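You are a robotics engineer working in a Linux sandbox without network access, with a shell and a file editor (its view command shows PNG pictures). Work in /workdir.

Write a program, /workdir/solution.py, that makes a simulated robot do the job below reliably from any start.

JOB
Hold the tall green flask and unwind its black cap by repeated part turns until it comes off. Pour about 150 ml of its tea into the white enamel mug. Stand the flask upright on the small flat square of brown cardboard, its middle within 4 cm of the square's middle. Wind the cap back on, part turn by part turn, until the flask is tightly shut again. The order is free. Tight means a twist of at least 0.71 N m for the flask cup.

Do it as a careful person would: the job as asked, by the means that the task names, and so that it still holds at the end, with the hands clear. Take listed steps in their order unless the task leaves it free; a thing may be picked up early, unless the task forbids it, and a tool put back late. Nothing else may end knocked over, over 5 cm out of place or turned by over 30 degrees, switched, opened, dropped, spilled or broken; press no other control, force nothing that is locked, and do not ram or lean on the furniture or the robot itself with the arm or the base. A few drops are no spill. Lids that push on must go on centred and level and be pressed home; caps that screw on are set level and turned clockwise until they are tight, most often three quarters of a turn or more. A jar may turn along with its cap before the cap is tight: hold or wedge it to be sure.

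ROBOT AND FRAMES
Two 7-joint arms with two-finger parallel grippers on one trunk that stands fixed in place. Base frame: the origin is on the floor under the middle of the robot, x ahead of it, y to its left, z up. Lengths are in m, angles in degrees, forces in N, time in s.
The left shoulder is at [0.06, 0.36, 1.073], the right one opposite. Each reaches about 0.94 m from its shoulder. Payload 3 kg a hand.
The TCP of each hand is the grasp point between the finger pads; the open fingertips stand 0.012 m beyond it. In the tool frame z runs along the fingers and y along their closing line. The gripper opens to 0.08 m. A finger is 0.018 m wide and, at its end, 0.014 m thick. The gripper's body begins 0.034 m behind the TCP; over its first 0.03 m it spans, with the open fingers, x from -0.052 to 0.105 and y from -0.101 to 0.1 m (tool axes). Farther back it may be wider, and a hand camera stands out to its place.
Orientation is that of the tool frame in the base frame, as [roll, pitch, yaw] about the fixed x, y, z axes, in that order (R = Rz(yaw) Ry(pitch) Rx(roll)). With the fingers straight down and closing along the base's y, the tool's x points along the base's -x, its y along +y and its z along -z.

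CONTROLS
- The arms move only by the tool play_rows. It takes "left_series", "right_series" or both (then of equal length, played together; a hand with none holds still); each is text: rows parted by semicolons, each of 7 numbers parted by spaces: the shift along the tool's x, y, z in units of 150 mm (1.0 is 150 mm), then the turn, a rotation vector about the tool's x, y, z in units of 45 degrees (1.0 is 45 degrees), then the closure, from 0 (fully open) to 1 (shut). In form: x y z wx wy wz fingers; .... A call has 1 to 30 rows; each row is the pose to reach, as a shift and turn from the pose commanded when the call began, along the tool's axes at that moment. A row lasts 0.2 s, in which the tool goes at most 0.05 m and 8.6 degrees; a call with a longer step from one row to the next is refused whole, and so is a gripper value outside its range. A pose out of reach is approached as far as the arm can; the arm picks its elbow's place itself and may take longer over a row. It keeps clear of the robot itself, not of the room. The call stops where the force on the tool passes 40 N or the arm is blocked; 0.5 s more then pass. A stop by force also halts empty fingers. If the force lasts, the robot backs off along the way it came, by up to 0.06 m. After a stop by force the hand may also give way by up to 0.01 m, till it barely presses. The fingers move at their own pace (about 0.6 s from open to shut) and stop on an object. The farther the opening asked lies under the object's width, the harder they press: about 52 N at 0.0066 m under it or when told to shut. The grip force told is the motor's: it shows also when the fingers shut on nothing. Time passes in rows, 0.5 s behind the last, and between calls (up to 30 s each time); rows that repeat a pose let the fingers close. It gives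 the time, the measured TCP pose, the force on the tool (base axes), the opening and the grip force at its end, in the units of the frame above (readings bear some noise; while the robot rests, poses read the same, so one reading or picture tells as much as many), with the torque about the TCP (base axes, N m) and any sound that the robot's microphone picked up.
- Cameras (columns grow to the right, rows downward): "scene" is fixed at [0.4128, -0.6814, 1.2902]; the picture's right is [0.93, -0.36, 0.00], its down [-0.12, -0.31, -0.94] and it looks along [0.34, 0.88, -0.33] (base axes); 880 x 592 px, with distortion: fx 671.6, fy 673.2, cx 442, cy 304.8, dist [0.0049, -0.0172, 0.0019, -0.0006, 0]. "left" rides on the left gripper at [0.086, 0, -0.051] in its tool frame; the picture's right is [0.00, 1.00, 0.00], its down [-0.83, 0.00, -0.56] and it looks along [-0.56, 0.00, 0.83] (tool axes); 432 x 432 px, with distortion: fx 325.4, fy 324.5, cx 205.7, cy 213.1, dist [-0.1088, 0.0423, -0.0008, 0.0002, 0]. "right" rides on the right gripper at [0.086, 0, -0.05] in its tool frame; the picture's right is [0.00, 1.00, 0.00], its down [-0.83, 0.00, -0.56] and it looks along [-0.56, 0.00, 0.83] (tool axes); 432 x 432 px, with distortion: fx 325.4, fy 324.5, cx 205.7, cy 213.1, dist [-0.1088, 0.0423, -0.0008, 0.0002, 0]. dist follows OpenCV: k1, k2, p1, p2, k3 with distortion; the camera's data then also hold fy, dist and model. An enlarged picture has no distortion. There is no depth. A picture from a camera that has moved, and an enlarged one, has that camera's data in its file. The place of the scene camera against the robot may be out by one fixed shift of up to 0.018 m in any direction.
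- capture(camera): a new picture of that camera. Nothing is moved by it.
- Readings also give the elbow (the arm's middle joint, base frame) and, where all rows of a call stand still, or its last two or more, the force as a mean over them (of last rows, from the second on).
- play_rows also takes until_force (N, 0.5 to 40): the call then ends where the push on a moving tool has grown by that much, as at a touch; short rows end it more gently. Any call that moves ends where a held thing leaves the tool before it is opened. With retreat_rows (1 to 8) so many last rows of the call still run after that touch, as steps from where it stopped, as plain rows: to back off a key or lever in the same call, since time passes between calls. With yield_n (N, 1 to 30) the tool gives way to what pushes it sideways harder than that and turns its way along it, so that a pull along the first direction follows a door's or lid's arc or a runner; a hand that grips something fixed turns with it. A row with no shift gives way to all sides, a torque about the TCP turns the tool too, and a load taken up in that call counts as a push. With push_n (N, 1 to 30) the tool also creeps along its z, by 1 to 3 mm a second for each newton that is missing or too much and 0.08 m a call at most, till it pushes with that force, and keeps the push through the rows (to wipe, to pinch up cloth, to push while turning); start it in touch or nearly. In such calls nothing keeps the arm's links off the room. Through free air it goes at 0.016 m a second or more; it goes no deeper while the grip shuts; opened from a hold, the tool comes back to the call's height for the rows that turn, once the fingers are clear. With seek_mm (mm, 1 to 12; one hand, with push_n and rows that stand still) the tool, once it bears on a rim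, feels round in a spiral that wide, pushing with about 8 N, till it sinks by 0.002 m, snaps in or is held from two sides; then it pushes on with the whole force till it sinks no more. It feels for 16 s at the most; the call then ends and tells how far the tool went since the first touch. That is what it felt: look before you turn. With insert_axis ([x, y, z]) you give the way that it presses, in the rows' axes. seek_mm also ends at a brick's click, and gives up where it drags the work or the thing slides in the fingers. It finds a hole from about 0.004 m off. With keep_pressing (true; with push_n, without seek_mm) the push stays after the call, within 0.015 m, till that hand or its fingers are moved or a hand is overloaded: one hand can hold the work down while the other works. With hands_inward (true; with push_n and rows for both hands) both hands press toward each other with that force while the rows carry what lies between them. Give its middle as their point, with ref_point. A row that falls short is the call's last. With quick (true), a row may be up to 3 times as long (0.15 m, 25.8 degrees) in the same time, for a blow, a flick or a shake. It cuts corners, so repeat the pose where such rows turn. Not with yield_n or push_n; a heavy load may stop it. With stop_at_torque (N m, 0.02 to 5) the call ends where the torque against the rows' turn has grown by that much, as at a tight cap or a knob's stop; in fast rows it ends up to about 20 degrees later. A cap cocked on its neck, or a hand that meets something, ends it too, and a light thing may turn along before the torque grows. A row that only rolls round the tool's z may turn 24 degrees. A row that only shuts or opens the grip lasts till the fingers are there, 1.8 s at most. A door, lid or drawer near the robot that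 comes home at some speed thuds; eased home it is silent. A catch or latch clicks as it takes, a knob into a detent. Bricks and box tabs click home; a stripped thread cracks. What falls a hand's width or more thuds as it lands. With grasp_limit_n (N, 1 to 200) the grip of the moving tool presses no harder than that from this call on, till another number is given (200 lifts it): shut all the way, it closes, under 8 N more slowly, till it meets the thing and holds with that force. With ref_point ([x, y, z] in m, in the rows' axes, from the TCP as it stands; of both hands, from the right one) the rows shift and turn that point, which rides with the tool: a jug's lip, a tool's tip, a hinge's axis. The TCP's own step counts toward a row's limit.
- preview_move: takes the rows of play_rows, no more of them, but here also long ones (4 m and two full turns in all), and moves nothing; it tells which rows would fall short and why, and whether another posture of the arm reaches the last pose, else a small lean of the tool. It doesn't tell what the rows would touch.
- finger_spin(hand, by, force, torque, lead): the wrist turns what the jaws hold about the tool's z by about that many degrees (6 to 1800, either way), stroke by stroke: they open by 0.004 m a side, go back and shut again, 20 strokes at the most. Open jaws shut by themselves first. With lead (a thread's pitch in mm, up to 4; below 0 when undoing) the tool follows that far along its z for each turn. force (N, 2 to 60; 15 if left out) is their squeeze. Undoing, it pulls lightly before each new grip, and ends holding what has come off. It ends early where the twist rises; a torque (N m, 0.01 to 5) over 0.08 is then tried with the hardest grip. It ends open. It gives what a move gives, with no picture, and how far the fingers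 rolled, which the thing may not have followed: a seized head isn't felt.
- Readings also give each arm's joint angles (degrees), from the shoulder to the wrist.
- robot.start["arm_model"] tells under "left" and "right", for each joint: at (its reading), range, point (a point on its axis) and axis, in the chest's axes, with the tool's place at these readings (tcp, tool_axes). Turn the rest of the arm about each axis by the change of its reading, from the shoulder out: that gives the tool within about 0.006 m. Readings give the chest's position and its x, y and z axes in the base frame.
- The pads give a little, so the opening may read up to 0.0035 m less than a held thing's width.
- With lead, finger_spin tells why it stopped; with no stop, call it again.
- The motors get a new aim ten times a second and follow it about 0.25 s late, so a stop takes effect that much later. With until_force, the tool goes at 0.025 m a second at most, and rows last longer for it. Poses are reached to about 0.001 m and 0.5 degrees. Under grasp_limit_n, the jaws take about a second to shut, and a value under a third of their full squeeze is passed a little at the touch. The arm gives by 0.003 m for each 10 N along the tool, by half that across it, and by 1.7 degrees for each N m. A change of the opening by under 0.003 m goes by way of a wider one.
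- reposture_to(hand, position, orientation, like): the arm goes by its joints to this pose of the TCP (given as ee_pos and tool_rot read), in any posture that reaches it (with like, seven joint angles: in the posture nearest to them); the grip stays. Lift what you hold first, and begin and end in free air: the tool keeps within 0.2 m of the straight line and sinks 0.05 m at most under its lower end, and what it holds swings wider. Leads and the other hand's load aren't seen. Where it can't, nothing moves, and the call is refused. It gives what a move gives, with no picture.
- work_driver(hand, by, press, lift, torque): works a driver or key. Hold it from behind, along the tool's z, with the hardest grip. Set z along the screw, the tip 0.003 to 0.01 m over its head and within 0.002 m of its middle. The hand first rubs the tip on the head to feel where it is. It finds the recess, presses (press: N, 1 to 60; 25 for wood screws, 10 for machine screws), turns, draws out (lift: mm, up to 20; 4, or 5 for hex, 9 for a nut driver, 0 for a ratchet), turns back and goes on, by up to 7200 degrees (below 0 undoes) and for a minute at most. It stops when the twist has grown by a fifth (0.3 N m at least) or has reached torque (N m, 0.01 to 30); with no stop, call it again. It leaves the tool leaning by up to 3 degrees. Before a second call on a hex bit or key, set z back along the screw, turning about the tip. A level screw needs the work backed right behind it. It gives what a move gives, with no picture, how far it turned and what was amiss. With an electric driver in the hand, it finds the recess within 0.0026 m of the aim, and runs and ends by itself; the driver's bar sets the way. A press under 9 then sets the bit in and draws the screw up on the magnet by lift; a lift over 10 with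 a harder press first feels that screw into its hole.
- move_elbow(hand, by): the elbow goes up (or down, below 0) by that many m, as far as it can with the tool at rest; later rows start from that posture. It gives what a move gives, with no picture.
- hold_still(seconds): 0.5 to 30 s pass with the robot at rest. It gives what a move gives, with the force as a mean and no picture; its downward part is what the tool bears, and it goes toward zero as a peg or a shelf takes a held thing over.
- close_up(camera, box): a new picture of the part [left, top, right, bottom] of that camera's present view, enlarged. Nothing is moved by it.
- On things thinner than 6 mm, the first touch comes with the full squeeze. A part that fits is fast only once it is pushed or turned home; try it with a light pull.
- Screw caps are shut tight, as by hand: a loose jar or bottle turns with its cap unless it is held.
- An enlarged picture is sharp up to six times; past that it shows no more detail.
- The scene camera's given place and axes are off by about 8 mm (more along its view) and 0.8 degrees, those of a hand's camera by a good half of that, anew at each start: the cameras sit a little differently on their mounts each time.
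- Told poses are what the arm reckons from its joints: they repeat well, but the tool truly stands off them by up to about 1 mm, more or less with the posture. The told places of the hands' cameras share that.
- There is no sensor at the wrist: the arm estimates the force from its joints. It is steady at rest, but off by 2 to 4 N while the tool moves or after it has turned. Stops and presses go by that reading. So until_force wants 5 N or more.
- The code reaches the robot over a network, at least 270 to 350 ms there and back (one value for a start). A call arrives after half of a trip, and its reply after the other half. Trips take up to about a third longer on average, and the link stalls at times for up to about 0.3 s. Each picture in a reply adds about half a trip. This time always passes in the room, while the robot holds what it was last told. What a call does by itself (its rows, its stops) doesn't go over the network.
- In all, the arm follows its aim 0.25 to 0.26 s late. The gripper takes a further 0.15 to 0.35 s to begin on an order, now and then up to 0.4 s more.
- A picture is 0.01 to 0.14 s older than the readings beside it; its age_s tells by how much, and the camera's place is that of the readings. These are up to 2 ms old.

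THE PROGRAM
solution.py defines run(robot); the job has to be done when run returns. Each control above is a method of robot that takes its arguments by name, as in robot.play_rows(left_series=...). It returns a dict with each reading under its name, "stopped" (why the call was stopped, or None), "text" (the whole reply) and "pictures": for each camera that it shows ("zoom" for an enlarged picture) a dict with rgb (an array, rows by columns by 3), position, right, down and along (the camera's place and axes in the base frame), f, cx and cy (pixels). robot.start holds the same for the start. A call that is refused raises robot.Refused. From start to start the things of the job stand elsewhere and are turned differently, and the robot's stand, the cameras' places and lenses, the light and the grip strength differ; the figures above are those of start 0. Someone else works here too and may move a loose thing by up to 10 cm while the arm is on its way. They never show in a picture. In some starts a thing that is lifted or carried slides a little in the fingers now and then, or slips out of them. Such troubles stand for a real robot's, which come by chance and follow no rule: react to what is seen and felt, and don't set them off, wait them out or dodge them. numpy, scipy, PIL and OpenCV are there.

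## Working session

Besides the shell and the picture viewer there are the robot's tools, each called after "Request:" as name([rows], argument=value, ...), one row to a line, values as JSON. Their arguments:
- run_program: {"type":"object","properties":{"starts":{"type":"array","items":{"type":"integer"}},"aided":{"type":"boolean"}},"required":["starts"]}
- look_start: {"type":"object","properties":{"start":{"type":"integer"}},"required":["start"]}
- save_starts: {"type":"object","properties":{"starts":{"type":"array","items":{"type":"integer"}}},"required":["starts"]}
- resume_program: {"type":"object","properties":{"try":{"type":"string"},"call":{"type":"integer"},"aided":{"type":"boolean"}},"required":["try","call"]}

Start 0 reads:
time: 0.0
left_ee_pos: [0.5601, 0.2145, 1.2295]
left_tool_rot: [-180.0, 0.0, -180.0]
left_wrist_force: [0.0, 0.0, 0.0]
left_ft_torque: [0.0, 0.0, 0.0]
left_finger_gap: 0.0799
left_gripper_force: 0.1
left_joint angles: [9.0, -7.3, 6.7, 103.5, 0.9, 83.7, 15.6]
left_elbow: [0.0991, 0.3442, 1.397]
right_ee_pos: [0.5762, -0.2634, 1.2492]
right_tool_rot: [-180.0, 0.0, -179.9]
right_wrist_force: [0.0, 0.0, 0.0]
right_ft_torque: [0.0, 0.0, 0.0]
right_finger_gap: 0.0799
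right_gripper_force: 0.1
right_joint angles: [6.4, -6.0, 4.0, 99.3, 0.4, 86.7, 10.2]
right_elbow: [0.108, -0.3488, 1.3961]
chest position: [0.0001, -0.0001, 1.0729]
chest axes: [[1.0, 0.0, 0.0], [0.0, 1.0, 0.0], [0.0, 0.0, 1.0]]
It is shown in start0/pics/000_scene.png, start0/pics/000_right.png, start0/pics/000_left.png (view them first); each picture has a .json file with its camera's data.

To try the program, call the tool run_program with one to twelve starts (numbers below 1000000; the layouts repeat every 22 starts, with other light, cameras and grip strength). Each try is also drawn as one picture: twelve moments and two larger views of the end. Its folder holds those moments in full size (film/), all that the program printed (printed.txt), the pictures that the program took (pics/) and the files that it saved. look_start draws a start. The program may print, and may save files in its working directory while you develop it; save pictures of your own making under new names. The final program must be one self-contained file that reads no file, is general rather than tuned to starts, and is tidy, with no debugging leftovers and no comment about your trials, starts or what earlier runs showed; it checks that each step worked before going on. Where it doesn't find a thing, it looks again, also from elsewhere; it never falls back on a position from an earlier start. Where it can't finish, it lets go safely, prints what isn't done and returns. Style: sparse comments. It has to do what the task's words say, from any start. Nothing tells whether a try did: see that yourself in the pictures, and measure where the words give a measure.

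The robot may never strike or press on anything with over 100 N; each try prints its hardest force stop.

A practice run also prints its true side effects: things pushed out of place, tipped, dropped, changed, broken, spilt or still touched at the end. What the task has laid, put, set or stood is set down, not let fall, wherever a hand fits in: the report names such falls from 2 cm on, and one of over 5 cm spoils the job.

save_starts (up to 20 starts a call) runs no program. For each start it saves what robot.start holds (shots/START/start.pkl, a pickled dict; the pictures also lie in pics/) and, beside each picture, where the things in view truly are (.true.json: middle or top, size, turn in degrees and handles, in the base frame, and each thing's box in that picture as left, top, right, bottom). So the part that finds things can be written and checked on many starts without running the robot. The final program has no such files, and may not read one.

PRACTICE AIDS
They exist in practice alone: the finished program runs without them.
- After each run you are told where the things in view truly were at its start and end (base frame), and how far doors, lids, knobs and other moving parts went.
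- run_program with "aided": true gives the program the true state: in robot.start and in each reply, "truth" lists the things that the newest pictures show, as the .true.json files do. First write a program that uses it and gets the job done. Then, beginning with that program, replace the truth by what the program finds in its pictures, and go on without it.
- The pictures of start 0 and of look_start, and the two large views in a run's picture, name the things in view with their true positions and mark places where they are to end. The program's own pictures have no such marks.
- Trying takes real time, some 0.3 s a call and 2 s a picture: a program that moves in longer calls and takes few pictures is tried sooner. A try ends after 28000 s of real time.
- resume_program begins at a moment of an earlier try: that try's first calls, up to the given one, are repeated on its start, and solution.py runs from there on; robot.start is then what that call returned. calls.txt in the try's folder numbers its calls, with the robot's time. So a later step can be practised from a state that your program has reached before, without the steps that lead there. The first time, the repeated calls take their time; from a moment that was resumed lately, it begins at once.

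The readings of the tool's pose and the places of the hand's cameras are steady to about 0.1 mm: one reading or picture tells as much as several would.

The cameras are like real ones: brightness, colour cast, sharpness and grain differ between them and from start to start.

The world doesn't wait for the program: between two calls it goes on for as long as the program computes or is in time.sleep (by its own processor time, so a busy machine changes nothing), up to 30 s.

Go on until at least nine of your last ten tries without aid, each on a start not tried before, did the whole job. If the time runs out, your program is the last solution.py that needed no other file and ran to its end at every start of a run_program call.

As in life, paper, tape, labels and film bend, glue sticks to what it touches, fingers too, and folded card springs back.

```bash
cd /workdir && ls -laR . | head -50 && cat start0/pics/*.json; nproc; free -g; python3 -c "import cv2, numpy, scipy; print(cv2.__version__, numpy.__version__, scipy.__version__)"; python3 --version; pip list 2>/dev/null
```

```text
.:
total 16
drwxr-xr-x  4 agent agent 4096 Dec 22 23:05 .
drwxr-xr-x 22 root  root  4096 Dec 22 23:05 ..
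drwxr-xr-x  2 agent agent 4096 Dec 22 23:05 pics
drwxr-xr-x  3 agent agent 4096 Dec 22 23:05 start0

./pics:
total 8
drwxr-xr-x 2 agent agent 4096 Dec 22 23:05 .
drwxr-xr-x 4 agent agent 4096 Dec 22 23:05 ..

./start0:
total 12
drwxr-xr-x 3 agent agent 4096 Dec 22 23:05 .
drwxr-xr-x 4 agent agent 4096 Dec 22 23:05 ..
drwxr-xr-x 2 agent agent 4096 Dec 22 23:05 pics

./start0/pics:
total 1180
drwxr-xr-x 2 agent agent   4096 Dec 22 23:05 .
drwxr-xr-x 3 agent agent   4096 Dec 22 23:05 ..
-rw-r--r-- 1 agent agent    274 Jan  1  1970 000_left.json
-rw-r--r-- 1 agent agent 217374 Jan  1  1970 000_left.png
-rw-r--r-- 1 agent agent    273 Jan  1  1970 000_right.json
-rw-r--r-- 1 agent agent 216757 Jan  1  1970 000_right.png
-rw-r--r-- 1 agent agent    277 Jan  1  1970 000_scene.json
-rw-r--r-- 1 agent agent 746996 Jan  1  1970 000_scene.png
{"position": [0.4742, 0.215, 1.2796], "right": [0.0008, 1.0, 0.0003], "down": [0.8277, -0.0007, 0.5612], "along": [0.5612, -0.0003, -0.8277], "f": 325.4, "cx": 205.7, "cy": 213.1, "fy": 324.5, "dist": [-0.1088, 0.0423, -0.0008, 0.0002, 0], "model": "radial", "age_s": 0.021}{"position": [0.4902, -0.2639, 1.3001], "right": [0.0001, 1.0, 0.0004], "down": [0.8272, -0.0004, 0.562], "along": [0.562, 0.0002, -0.8272], "f": 325.4, "cx": 205.7, "cy": 213.1, "fy": 324.5, "dist": [-0.1088, 0.0423, -0.0008, 0.0002, 0], "model": "radial", "age_s": 0.042}{"position": [0.4128, -0.6814, 1.2902], "right": [0.9345, -0.356, 0.0], "down": [-0.1169, -0.3069, -0.9445], "along": [0.3363, 0.8826, -0.3285], "f": 671.6, "cx": 442.0, "cy": 304.8, "fy": 673.2, "dist": [0.0049, -0.0172, 0.0019, -0.0006, 0], "model": "radial", "age_s": 0.042}2
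               total        used        free      shared  buff/cache   available
Mem:               3           0           3           0           0           3
Swap:              0           0           0
4.12.0 2.3.5 1.16.1
Python 3.13.15
```

View /workdir/start0/pics/000_scene.png

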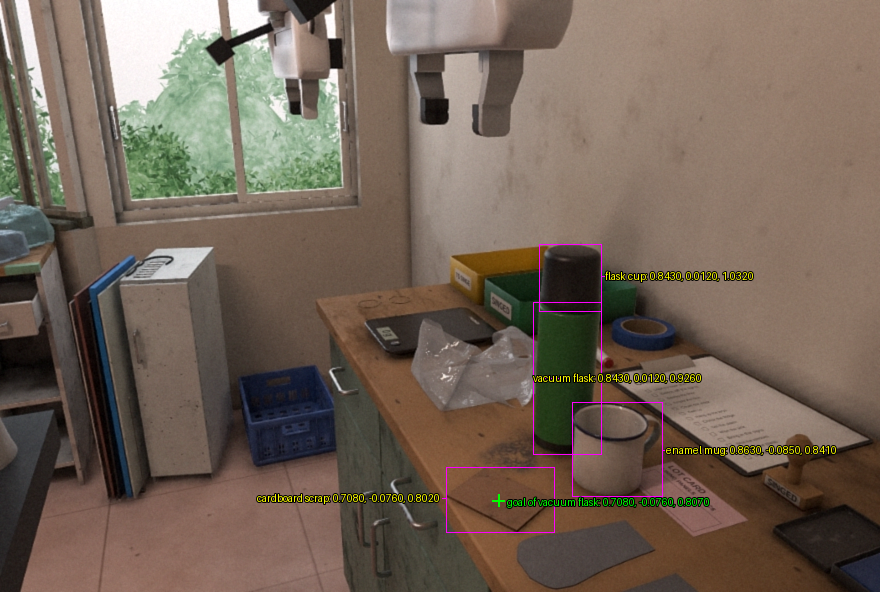

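View /workdir/start0/pics/000_right.png

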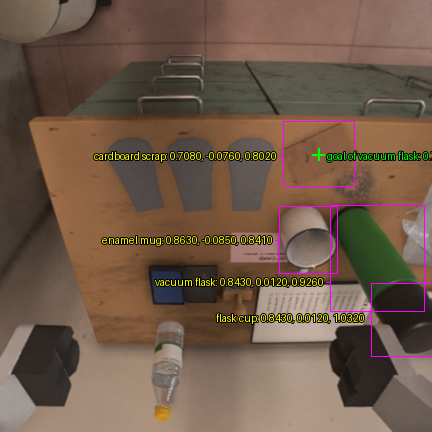

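View /workdir/start0/pics/000_left.png

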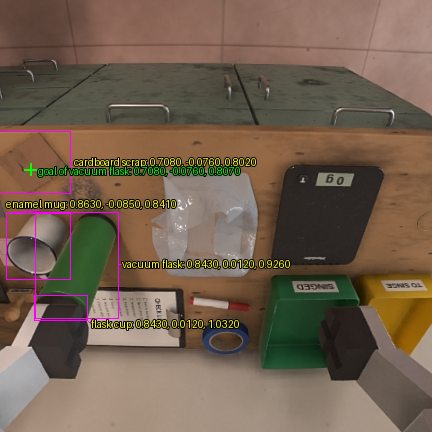

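Request:
save_starts(starts=[0,1,2,3,4,5,6,7,8,9,10,11,12,13,14,15,16,17,18,19])

```text
shots/0: start.pkl, pics/000_scene.true.json, pics/000_right.true.json, pics/000_left.true.json
shots/1: start.pkl, pics/000_scene.true.json, pics/000_right.true.json, pics/000_left.true.json
shots/2: start.pkl, pics/000_scene.true.json, pics/000_right.true.json, pics/000_left.true.json
shots/3: start.pkl, pics/000_scene.true.json, pics/000_right.true.json, pics/000_left.true.json
shots/4: start.pkl, pics/000_scene.true.json, pics/000_right.true.json, pics/000_left.true.json
shots/5: start.pkl, pics/000_scene.true.json, pics/000_right.true.json, pics/000_left.true.json
shots/6: start.pkl, pics/000_scene.true.json, pics/000_right.true.json, pics/000_left.true.json
shots/7: start.pkl, pics/000_scene.true.json, pics/000_right.true.json, pics/000_left.true.json
shots/8: start.pkl, pics/000_scene.true.json, pics/000_right.true.json, pics/000_left.true.json
shots/9: start.pkl, pics/000_scene.true.json, pics/000_right.true.json, pics/000_left.true.json
shots/10: start.pkl, pics/000_scene.true.json, pics/000_right.true.json, pics/000_left.true.json
shots/11: start.pkl, pics/000_scene.true.json, pics/000_right.true.json, pics/000_left.true.json
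shots/12: start.pkl, pics/000_scene.true.json, pics/000_right.true.json, pics/000_left.true.json
shots/13: start.pkl, pics/000_scene.true.json, pics/000_right.true.json, pics/000_left.true.json
shots/14: start.pkl, pics/000_scene.true.json, pics/000_right.true.json, pics/000_left.true.json
shots/15: start.pkl, pics/000_scene.true.json, pics/000_right.true.json, pics/000_left.true.json
shots/16: start.pkl, pics/000_scene.true.json, pics/000_right.true.json, pics/000_left.true.json
shots/17: start.pkl, pics/000_scene.true.json, pics/000_right.true.json, pics/000_left.true.json
shots/18: start.pkl, pics/000_scene.true.json, pics/000_right.true.json, pics/000_left.true.json
shots/19: start.pkl, pics/000_scene.true.json, pics/000_right.true.json, pics/000_left.true.json
```

```bash
cd /workdir && ls shots/0 shots/0/pics; cat shots/0/pics/000_scene.true.json; echo; python3 -c "
import pickle
s=pickle.load(open('shots/0/start.pkl','rb'))
for k,v in s.items():
    if k=='pictures':
        for c,p in v.items(): print(c,{a:(b if a!='rgb' else b.shape) for a,b in p.items()})
    else: print(k,':',v)
"
```

```text
shots/0:
pics
start.pkl

shots/0/pics:
000_left.json
000_left.png
000_left.true.json
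000_right.json
000_right.png
000_right.true.json
000_scene.json
000_scene.png
000_scene.true.json
{"time_s": 0.0, "things": [{"name": "vacuum flask", "centre": [0.843, 0.012, 0.926], "size": [0.076, 0.076, 0.253], "yaw": -85.0, "tilt": 0, "foot_top_z": [0.8, 1.053], "box": [533, 302, 601, 454]}, {"name": "enamel mug", "centre": [0.863, -0.085, 0.841], "size": [0.118, 0.086, 0.08], "yaw": 0.0, "tilt": 1, "foot_top_z": [0.8, 0.881], "handles": [[0.919, -0.085, 0.852]], "box": [572, 402, 662, 496]}, {"name": "cardboard scrap", "centre": [0.708, -0.076, 0.802], "size": [0.1, 0.075, 0.004], "yaw": -62.0, "tilt": 0, "foot_top_z": [0.8, 0.804], "box": [446, 467, 554, 532]}, {"name": "flask cup", "centre": [0.843, 0.012, 1.032], "size": [0.074, 0.072, 0.066], "yaw": -85.0, "tilt": 0, "foot_top_z": [0.999, 1.065], "box": [539, 244, 601, 311]}]}
stopped : None
text : time: 0.0
left_ee_pos: [0.5601, 0.2145, 1.2295]
left_tool_rot: [-180.0, 0.0, -180.0]
left_wrist_force: [0.0, 0.0, 0.0]
left_ft_torque: [0.0, 0.0, 0.0]
left_finger_gap: 0.0799
left_gripper_force: 0.1
left_joint angles: [9.0, -7.3, 6.7, 103.5, 0.9, 83.7, 15.6]
left_elbow: [0.0991, 0.3442, 1.397]
right_ee_pos: [0.5762, -0.2634, 1.2492]
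right_tool_rot: [-180.0, 0.0, -179.9]
right_wrist_force: [0.0, 0.0, 0.0]
right_ft_torque: [0.0, 0.0, 0.0]
right_finger_gap: 0.0799
right_gripper_force: 0.1
right_joint angles: [6.4, -6.0, 4.0, 99.3, 0.4, 86.7, 10.2]
right_elbow: [0.108, -0.3488, 1.3961]
chest position: [0.0001, -0.0001, 1.0729]
chest axes: [[1.0, 0.0, 0.0], [0.0, 1.0, 0.0], [0.0, 0.0, 1.0]]
time : 0.0
left_ee_pos : [0.5601, 0.2145, 1.2295]
left_tool_rot : [-180.0, 0.0, -180.0]
left_wrist_force : [0.0, 0.0, 0.0]
left_ft_torque : [0.0, 0.0, 0.0]
left_finger_gap : 0.0799
left_gripper_force : 0.1
left_joint angles : [9.0, -7.3, 6.7, 103.5, 0.9, 83.7, 15.6]
left_elbow : [0.0991, 0.3442, 1.397]
right_ee_pos : [0.5762, -0.2634, 1.2492]
right_tool_rot : [-180.0, 0.0, -179.9]
right_wrist_force : [0.0, 0.0, 0.0]
right_ft_torque : [0.0, 0.0, 0.0]
right_finger_gap : 0.0799
right_gripper_force : 0.1
right_joint angles : [6.4, -6.0, 4.0, 99.3, 0.4, 86.7, 10.2]
right_elbow : [0.108, -0.3488, 1.3961]
chest position : [0.0001, -0.0001, 1.0729]
chest axes : [[1.0, 0.0, 0.0], [0.0, 1.0, 0.0], [0.0, 0.0, 1.0]]
scene {'position': array([ 0.4128, -0.6814,  1.2902]), 'right': array([ 0.9345, -0.356 ,  0.    ]), 'down': array([-0.1169, -0.3069, -0.9445]), 'along': array([ 0.3363,  0.8826, -0.3285]), 'f': 671.6, 'cx': 442.0, 'cy': 304.8, 'fy': 673.2, 'dist': array([ 0.0049, -0.0172,  0.0019, -0.0006,  0.    ]), 'model': 'radial', 'age_s': 0.042, 'rgb': (592, 880, 3)}
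right {'position': array([ 0.4902, -0.2639,  1.3001]), 'right': array([1.e-04, 1.e+00, 4.e-04]), 'down': array([ 8.272e-01, -4.000e-04,  5.620e-01]), 'along': array([ 5.620e-01,  2.000e-04, -8.272e-01]), 'f': 325.4, 'cx': 205.7, 'cy': 213.1, 'fy': 324.5, 'dist': array([-0.1088,  0.0423, -0.0008,  0.0002,  0.    ]), 'model': 'radial', 'age_s': 0.042, 'rgb': (432, 432, 3)}
left {'position': array([0.4742, 0.215 , 1.2796]), 'right': array([8.e-04, 1.e+00, 3.e-04]), 'down': array([ 8.277e-01, -7.000e-04,  5.612e-01]), 'along': array([ 5.612e-01, -3.000e-04, -8.277e-01]), 'f': 325.4, 'cx': 205.7, 'cy': 213.1, 'fy': 324.5, 'dist': array([-0.1088,  0.0423, -0.0008,  0.0002,  0.    ]), 'model': 'radial', 'age_s': 0.021, 'rgb': (432, 432, 3)}
arm_model : {'left': {'at': [9.04, -7.27, 6.65, 103.53, 0.85, 83.73, 15.56], 'range': [[-164.0, 164.0], [-99.0, 99.0], [-164.0, 164.0], [6.0, 174.0], [-164.0, 164.0], [-33.0, 179.0], [-209.0, 119.0]], 'point': [[0.06, 0.36, 0.0], [0.06, 0.36, 0.0], [0.0205, 0.3663, 0.3135], [0.0993, 0.3441, 0.3238], [0.4754, 0.2382, 0.3636], [0.4754, 0.2382, 0.3636], [0.5601, 0.2146, 0.2565]], 'axis': [[0.0, 0.0, -1.0], [0.1571, 0.9876, 0.0], [0.125, -0.0199, -0.992], [0.2695, 0.9629, 0.0147], [-0.9576, 0.2663, 0.11], [0.2679, 0.9634, -0.0002], [0.0008, -0.0001, 1.0]], 'slides': [False, False, False, False, False, False, False], 'tcp': [0.56, 0.2146, 0.1565], 'tool_axes': [[-1.0, -0.0003, 0.0008], [-0.0003, 1.0, 0.0001], [-0.0008, 0.0001, -1.0]]}, 'right': {'at': [6.35, -6.0, 3.97, 99.27, 0.43, 86.71, 10.22], 'range': [[-164.0, 164.0], [-99.0, 99.0], [-164.0, 164.0], [6.0, 174.0], [-164.0, 164.0], [-33.0, 179.0], [-209.0, 119.0]], 'point': [[0.06, -0.36, 0.0], [0.06, -0.36, 0.0], [0.0272, -0.3637, 0.3143], [0.1079, -0.3489, 0.3229], [0.4896, -0.2791, 0.3833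], [0.4896, -0.2791, 0.3833], [0.5762, -0.2634, 0.2763]], 'axis': [[0.0, 0.0, 1.0], [-0.1107, 0.9939, 0.0], [-0.1039, -0.0116, 0.9945], [-0.1788, 0.9839, -0.0072], [0.9824, 0.1781, -0.0572], [-0.1784, 0.984, 0.0003], [0.0001, 0.0003, -1.0]], 'slides': [False, False, False, False, False, False, False], 'tcp': [0.5763, -0.2633, 0.1763], 'tool_axes': [[-1.0, -0.001, -0.0001], [-0.001, 1.0, 0.0003], [0.0001, 0.0003, -1.0]]}}
```

Request:
save_starts(starts=[20,21,22,23,24,25,26,27,28,29,30,31,32,33,34,35,36,37,38,39])

```text
shots/20: start.pkl, pics/000_scene.true.json, pics/000_right.true.json, pics/000_left.true.json
shots/21: start.pkl, pics/000_scene.true.json, pics/000_right.true.json, pics/000_left.true.json
shots/22: start.pkl, pics/000_scene.true.json, pics/000_right.true.json, pics/000_left.true.json
shots/23: start.pkl, pics/000_scene.true.json, pics/000_right.true.json, pics/000_left.true.json
shots/24: start.pkl, pics/000_scene.true.json, pics/000_right.true.json, pics/000_left.true.json
shots/25: start.pkl, pics/000_scene.true.json, pics/000_right.true.json, pics/000_left.true.json
shots/26: start.pkl, pics/000_scene.true.json, pics/000_right.true.json, pics/000_left.true.json
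shots/27: start.pkl, pics/000_scene.true.json, pics/000_right.true.json, pics/000_left.true.json
shots/28: start.pkl, pics/000_scene.true.json, pics/000_right.true.json, pics/000_left.true.json
shots/29: start.pkl, pics/000_scene.true.json, pics/000_right.true.json, pics/000_left.true.json
shots/30: start.pkl, pics/000_scene.true.json, pics/000_right.true.json, pics/000_left.true.json
shots/31: start.pkl, pics/000_scene.true.json, pics/000_right.true.json, pics/000_left.true.json
shots/32: start.pkl, pics/000_scene.true.json, pics/000_right.true.json, pics/000_left.true.json
shots/33: start.pkl, pics/000_scene.true.json, pics/000_right.true.json, pics/000_left.true.json
shots/34: start.pkl, pics/000_scene.true.json, pics/000_right.true.json, pics/000_left.true.json
shots/35: start.pkl, pics/000_scene.true.json, pics/000_right.true.json, pics/000_left.true.json
shots/36: start.pkl, pics/000_scene.true.json, pics/000_right.true.json, pics/000_left.true.json
shots/37: start.pkl, pics/000_scene.true.json, pics/000_right.true.json, pics/000_left.true.json
shots/38: start.pkl, pics/000_scene.true.json, pics/000_right.true.json, pics/000_left.true.json
shots/39: start.pkl, pics/000_scene.true.json, pics/000_right.true.json, pics/000_left.true.json
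```

```bash
cd /workdir && cat > summ.py <<'E'
import json,pickle,glob,numpy as np
for s in range(40):
    t={}
    for c in ['scene','left','right']:
        for th in json.load(open(f'shots/{s}/pics/000_{c}.true.json'))['things']:
            t[th['name']]=th
    st=pickle.load(open(f'shots/{s}/start.pkl','rb'))
    f,m,c,k=[t.get(n) for n in ['vacuum flask','enamel mug','cardboard scrap','flask cup']]
    print(s,'F',f['centre'][:2],f['size'],f['foot_top_z'],f['yaw'],'K',k['size'],k['foot_top_z'],'M',m['centre'][:2],m['size'],m['yaw'],'C',c['centre'][:2],c['size'],c['yaw'], [n for n in t if n not in ['vacuum flask','enamel mug','cardboard scrap','flask cup']])
for s in range(40):
    st=pickle.load(open(f'shots/{s}/start.pkl','rb'))
    p=st['pictures']['scene']
    print(s,st['chest position'],st['left_ee_pos'],st['right_ee_pos'],p['position'],p['along'],p['f'],st['pictures']['left']['f'],st['pictures']['left']['rgb'].shape, p['rgb'].shape)
E
python3 summ.py
python3 -c "
from PIL import Image
for k in range(4):
    W=Image.new('RGB',(3*660,2*444))
    for i in range(6):
        s=k*6+i
        W.paste(Image.open(f'shots/{s}/pics/000_scene.png').resize((660,444)),((i%3)*660,(i//3)*444))
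    W.save(f'pics/m{k}.png')
"
```

```text
0 F [0.843, 0.012] [0.076, 0.076, 0.253] [0.8, 1.053] -85.0 K [0.074, 0.072, 0.066] [0.999, 1.065] M [0.863, -0.085] [0.118, 0.086, 0.08] 0.0 C [0.708, -0.076] [0.1, 0.075, 0.004] -62.0 []
1 F [0.633, -0.114] [0.076, 0.076, 0.253] [0.8, 1.053] 175.0 K [0.074, 0.072, 0.066] [0.999, 1.065] M [0.813, -0.135] [0.118, 0.086, 0.08] 0.0 C [0.858, -0.018] [0.1, 0.075, 0.004] 8.0 []
2 F [0.837, -0.026] [0.076, 0.076, 0.253] [0.8, 1.053] -177.0 K [0.074, 0.072, 0.066] [0.999, 1.065] M [0.813, -0.135] [0.118, 0.086, 0.08] 0.0 C [0.665, -0.103] [0.1, 0.075, 0.004] 130.0 ['kitchen scale tare button', 'open plastic bag']
3 F [0.854, 0.015] [0.076, 0.076, 0.253] [0.8, 1.053] -96.0 K [0.074, 0.072, 0.066] [0.999, 1.065] M [0.863, -0.135] [0.118, 0.086, 0.08] 0.0 C [0.695, -0.079] [0.1, 0.075, 0.004] 151.0 ['kitchen scale tare button', 'open plastic bag']
4 F [0.775, -0.006] [0.076, 0.076, 0.253] [0.8, 1.053] -35.0 K [0.074, 0.072, 0.066] [0.999, 1.065] M [0.763, -0.135] [0.118, 0.086, 0.08] 0.0 C [0.596, -0.115] [0.1, 0.075, 0.004] 151.0 ['open plastic bag']
5 F [0.749, -0.032] [0.076, 0.076, 0.253] [0.8, 1.053] -79.0 K [0.074, 0.072, 0.066] [0.999, 1.065] M [0.763, -0.185] [0.118, 0.086, 0.08] 0.0 C [0.624, -0.145] [0.1, 0.075, 0.004] 42.0 ['grey tongue panel', 'lot card']Traceback (most recent call last):
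  File "/workdir/summ.py", line 9, in <module>
    print(s,'F',f['centre'][:2],f['size'],f['foot_top_z'],f['yaw'],'K',k['size'],k['foot_top_z'],'M',m['centre'][:2],m['size'],m['yaw'],'C',c['centre'][:2],c['size'],c['yaw'], [n for n in t if n not in ['vacuum flask','enamel mug','cardboard scrap','flask cup']])
                                                                       ~^^^^^^^^
TypeError: 'NoneType' object is not subscriptable
```

View /workdir/pics/m0.png

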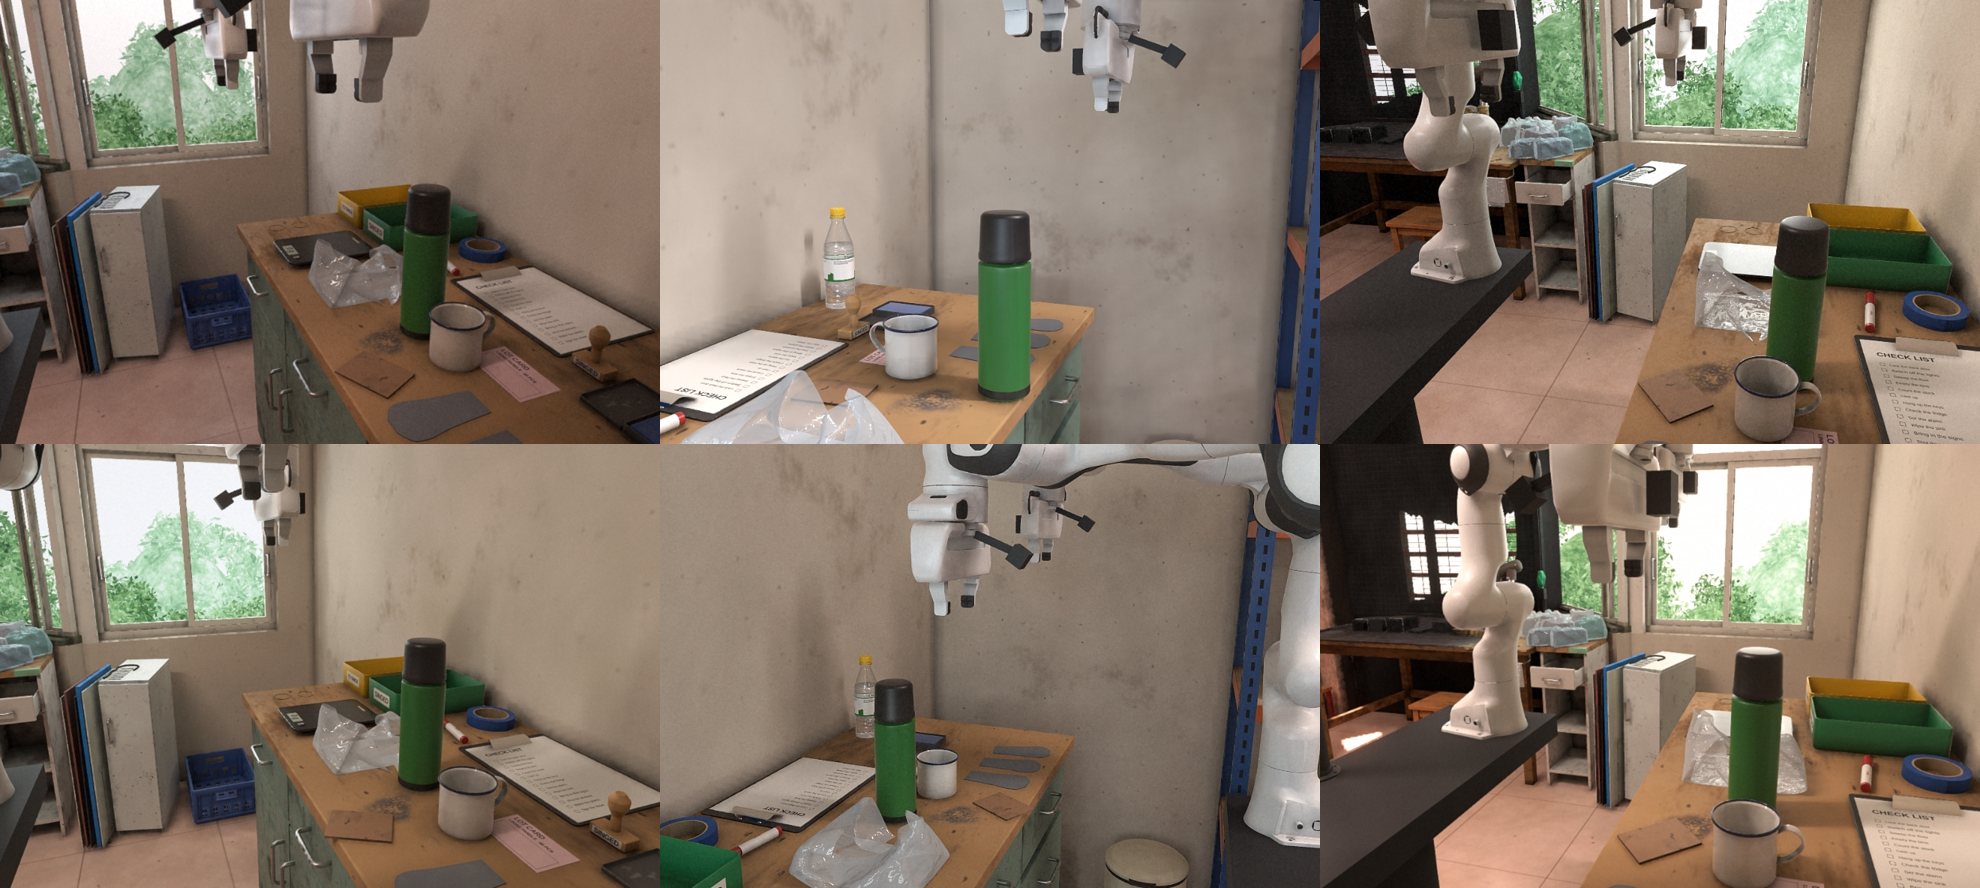

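```bash
cd /workdir && cat > summ.py <<'E'
import json,pickle,glob,numpy as np
for s in range(40):
    t={}
    for c in ['scene','left','right']:
        for th in json.load(open(f'shots/{s}/pics/000_{c}.true.json'))['things']:
            t[th['name']]=th
    st=pickle.load(open(f'shots/{s}/start.pkl','rb'))
    E={'centre':[0,0],'size':None,'yaw':None}
    f,m,c,k=[t.get(n,E) for n in ['vacuum flask','enamel mug','cardboard scrap','flask cup']]
    mm=np.array(m['centre'][:2])
    print(s,'F',f['centre'][:2],f['foot_top_z'],'M',m['centre'][:2],m['yaw'],'C',c['centre'][:2],c['yaw'],'rel',(f['centre'][:2]-mm).round(3),(c['centre'][:2]-mm).round(3), f['size'][0],k['size'][0],m['size'][0],c['size'])
for s in range(40):
    st=pickle.load(open(f'shots/{s}/start.pkl','rb'))
    p=st['pictures']['scene']
    print(s,st['chest position'],st['left_ee_pos'],st['right_ee_pos'],p['position'],p['f'],st['pictures']['left']['f'])
E
python3 summ.py
```

```text
0 F [0.843, 0.012] [0.8, 1.053] M [0.863, -0.085] 0.0 C [0.708, -0.076] -62.0 rel [-0.02   0.097] [-0.155  0.009] 0.076 0.074 0.118 [0.1, 0.075, 0.004]
1 F [0.633, -0.114] [0.8, 1.053] M [0.813, -0.135] 0.0 C [0.858, -0.018] 8.0 rel [-0.18   0.021] [0.045 0.117] 0.076 0.074 0.118 [0.1, 0.075, 0.004]
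2 F [0.837, -0.026] [0.8, 1.053] M [0.813, -0.135] 0.0 C [0.665, -0.103] 130.0 rel [0.024 0.109] [-0.148  0.032] 0.076 0.074 0.118 [0.1, 0.075, 0.004]
3 F [0.854, 0.015] [0.8, 1.053] M [0.863, -0.135] 0.0 C [0.695, -0.079] 151.0 rel [-0.009  0.15 ] [-0.168  0.056] 0.076 0.074 0.118 [0.1, 0.075, 0.004]
4 F [0.775, -0.006] [0.8, 1.053] M [0.763, -0.135] 0.0 C [0.596, -0.115] 151.0 rel [0.012 0.129] [-0.167  0.02 ] 0.076 0.074 0.118 [0.1, 0.075, 0.004]
5 F [0.749, -0.032] [0.8, 1.053] M [0.763, -0.185] 0.0 C [0.624, -0.145] 42.0 rel [-0.014  0.153] [-0.139  0.04 ] 0.076 0.074 0.118 [0.1, 0.075, 0.004]Traceback (most recent call last):
  File "/workdir/summ.py", line 11, in <module>
    print(s,'F',f['centre'][:2],f['foot_top_z'],'M',m['centre'][:2],m['yaw'],'C',c['centre'][:2],c['yaw'],'rel',(f['centre'][:2]-mm).round(3),(c['centre'][:2]-mm).round(3), f['size'][0],k['size'][0],m['size'][0],c['size'])
                                                                                                                                                                                          ~~~~~~~~~^^^
TypeError: 'NoneType' object is not subscriptable
```

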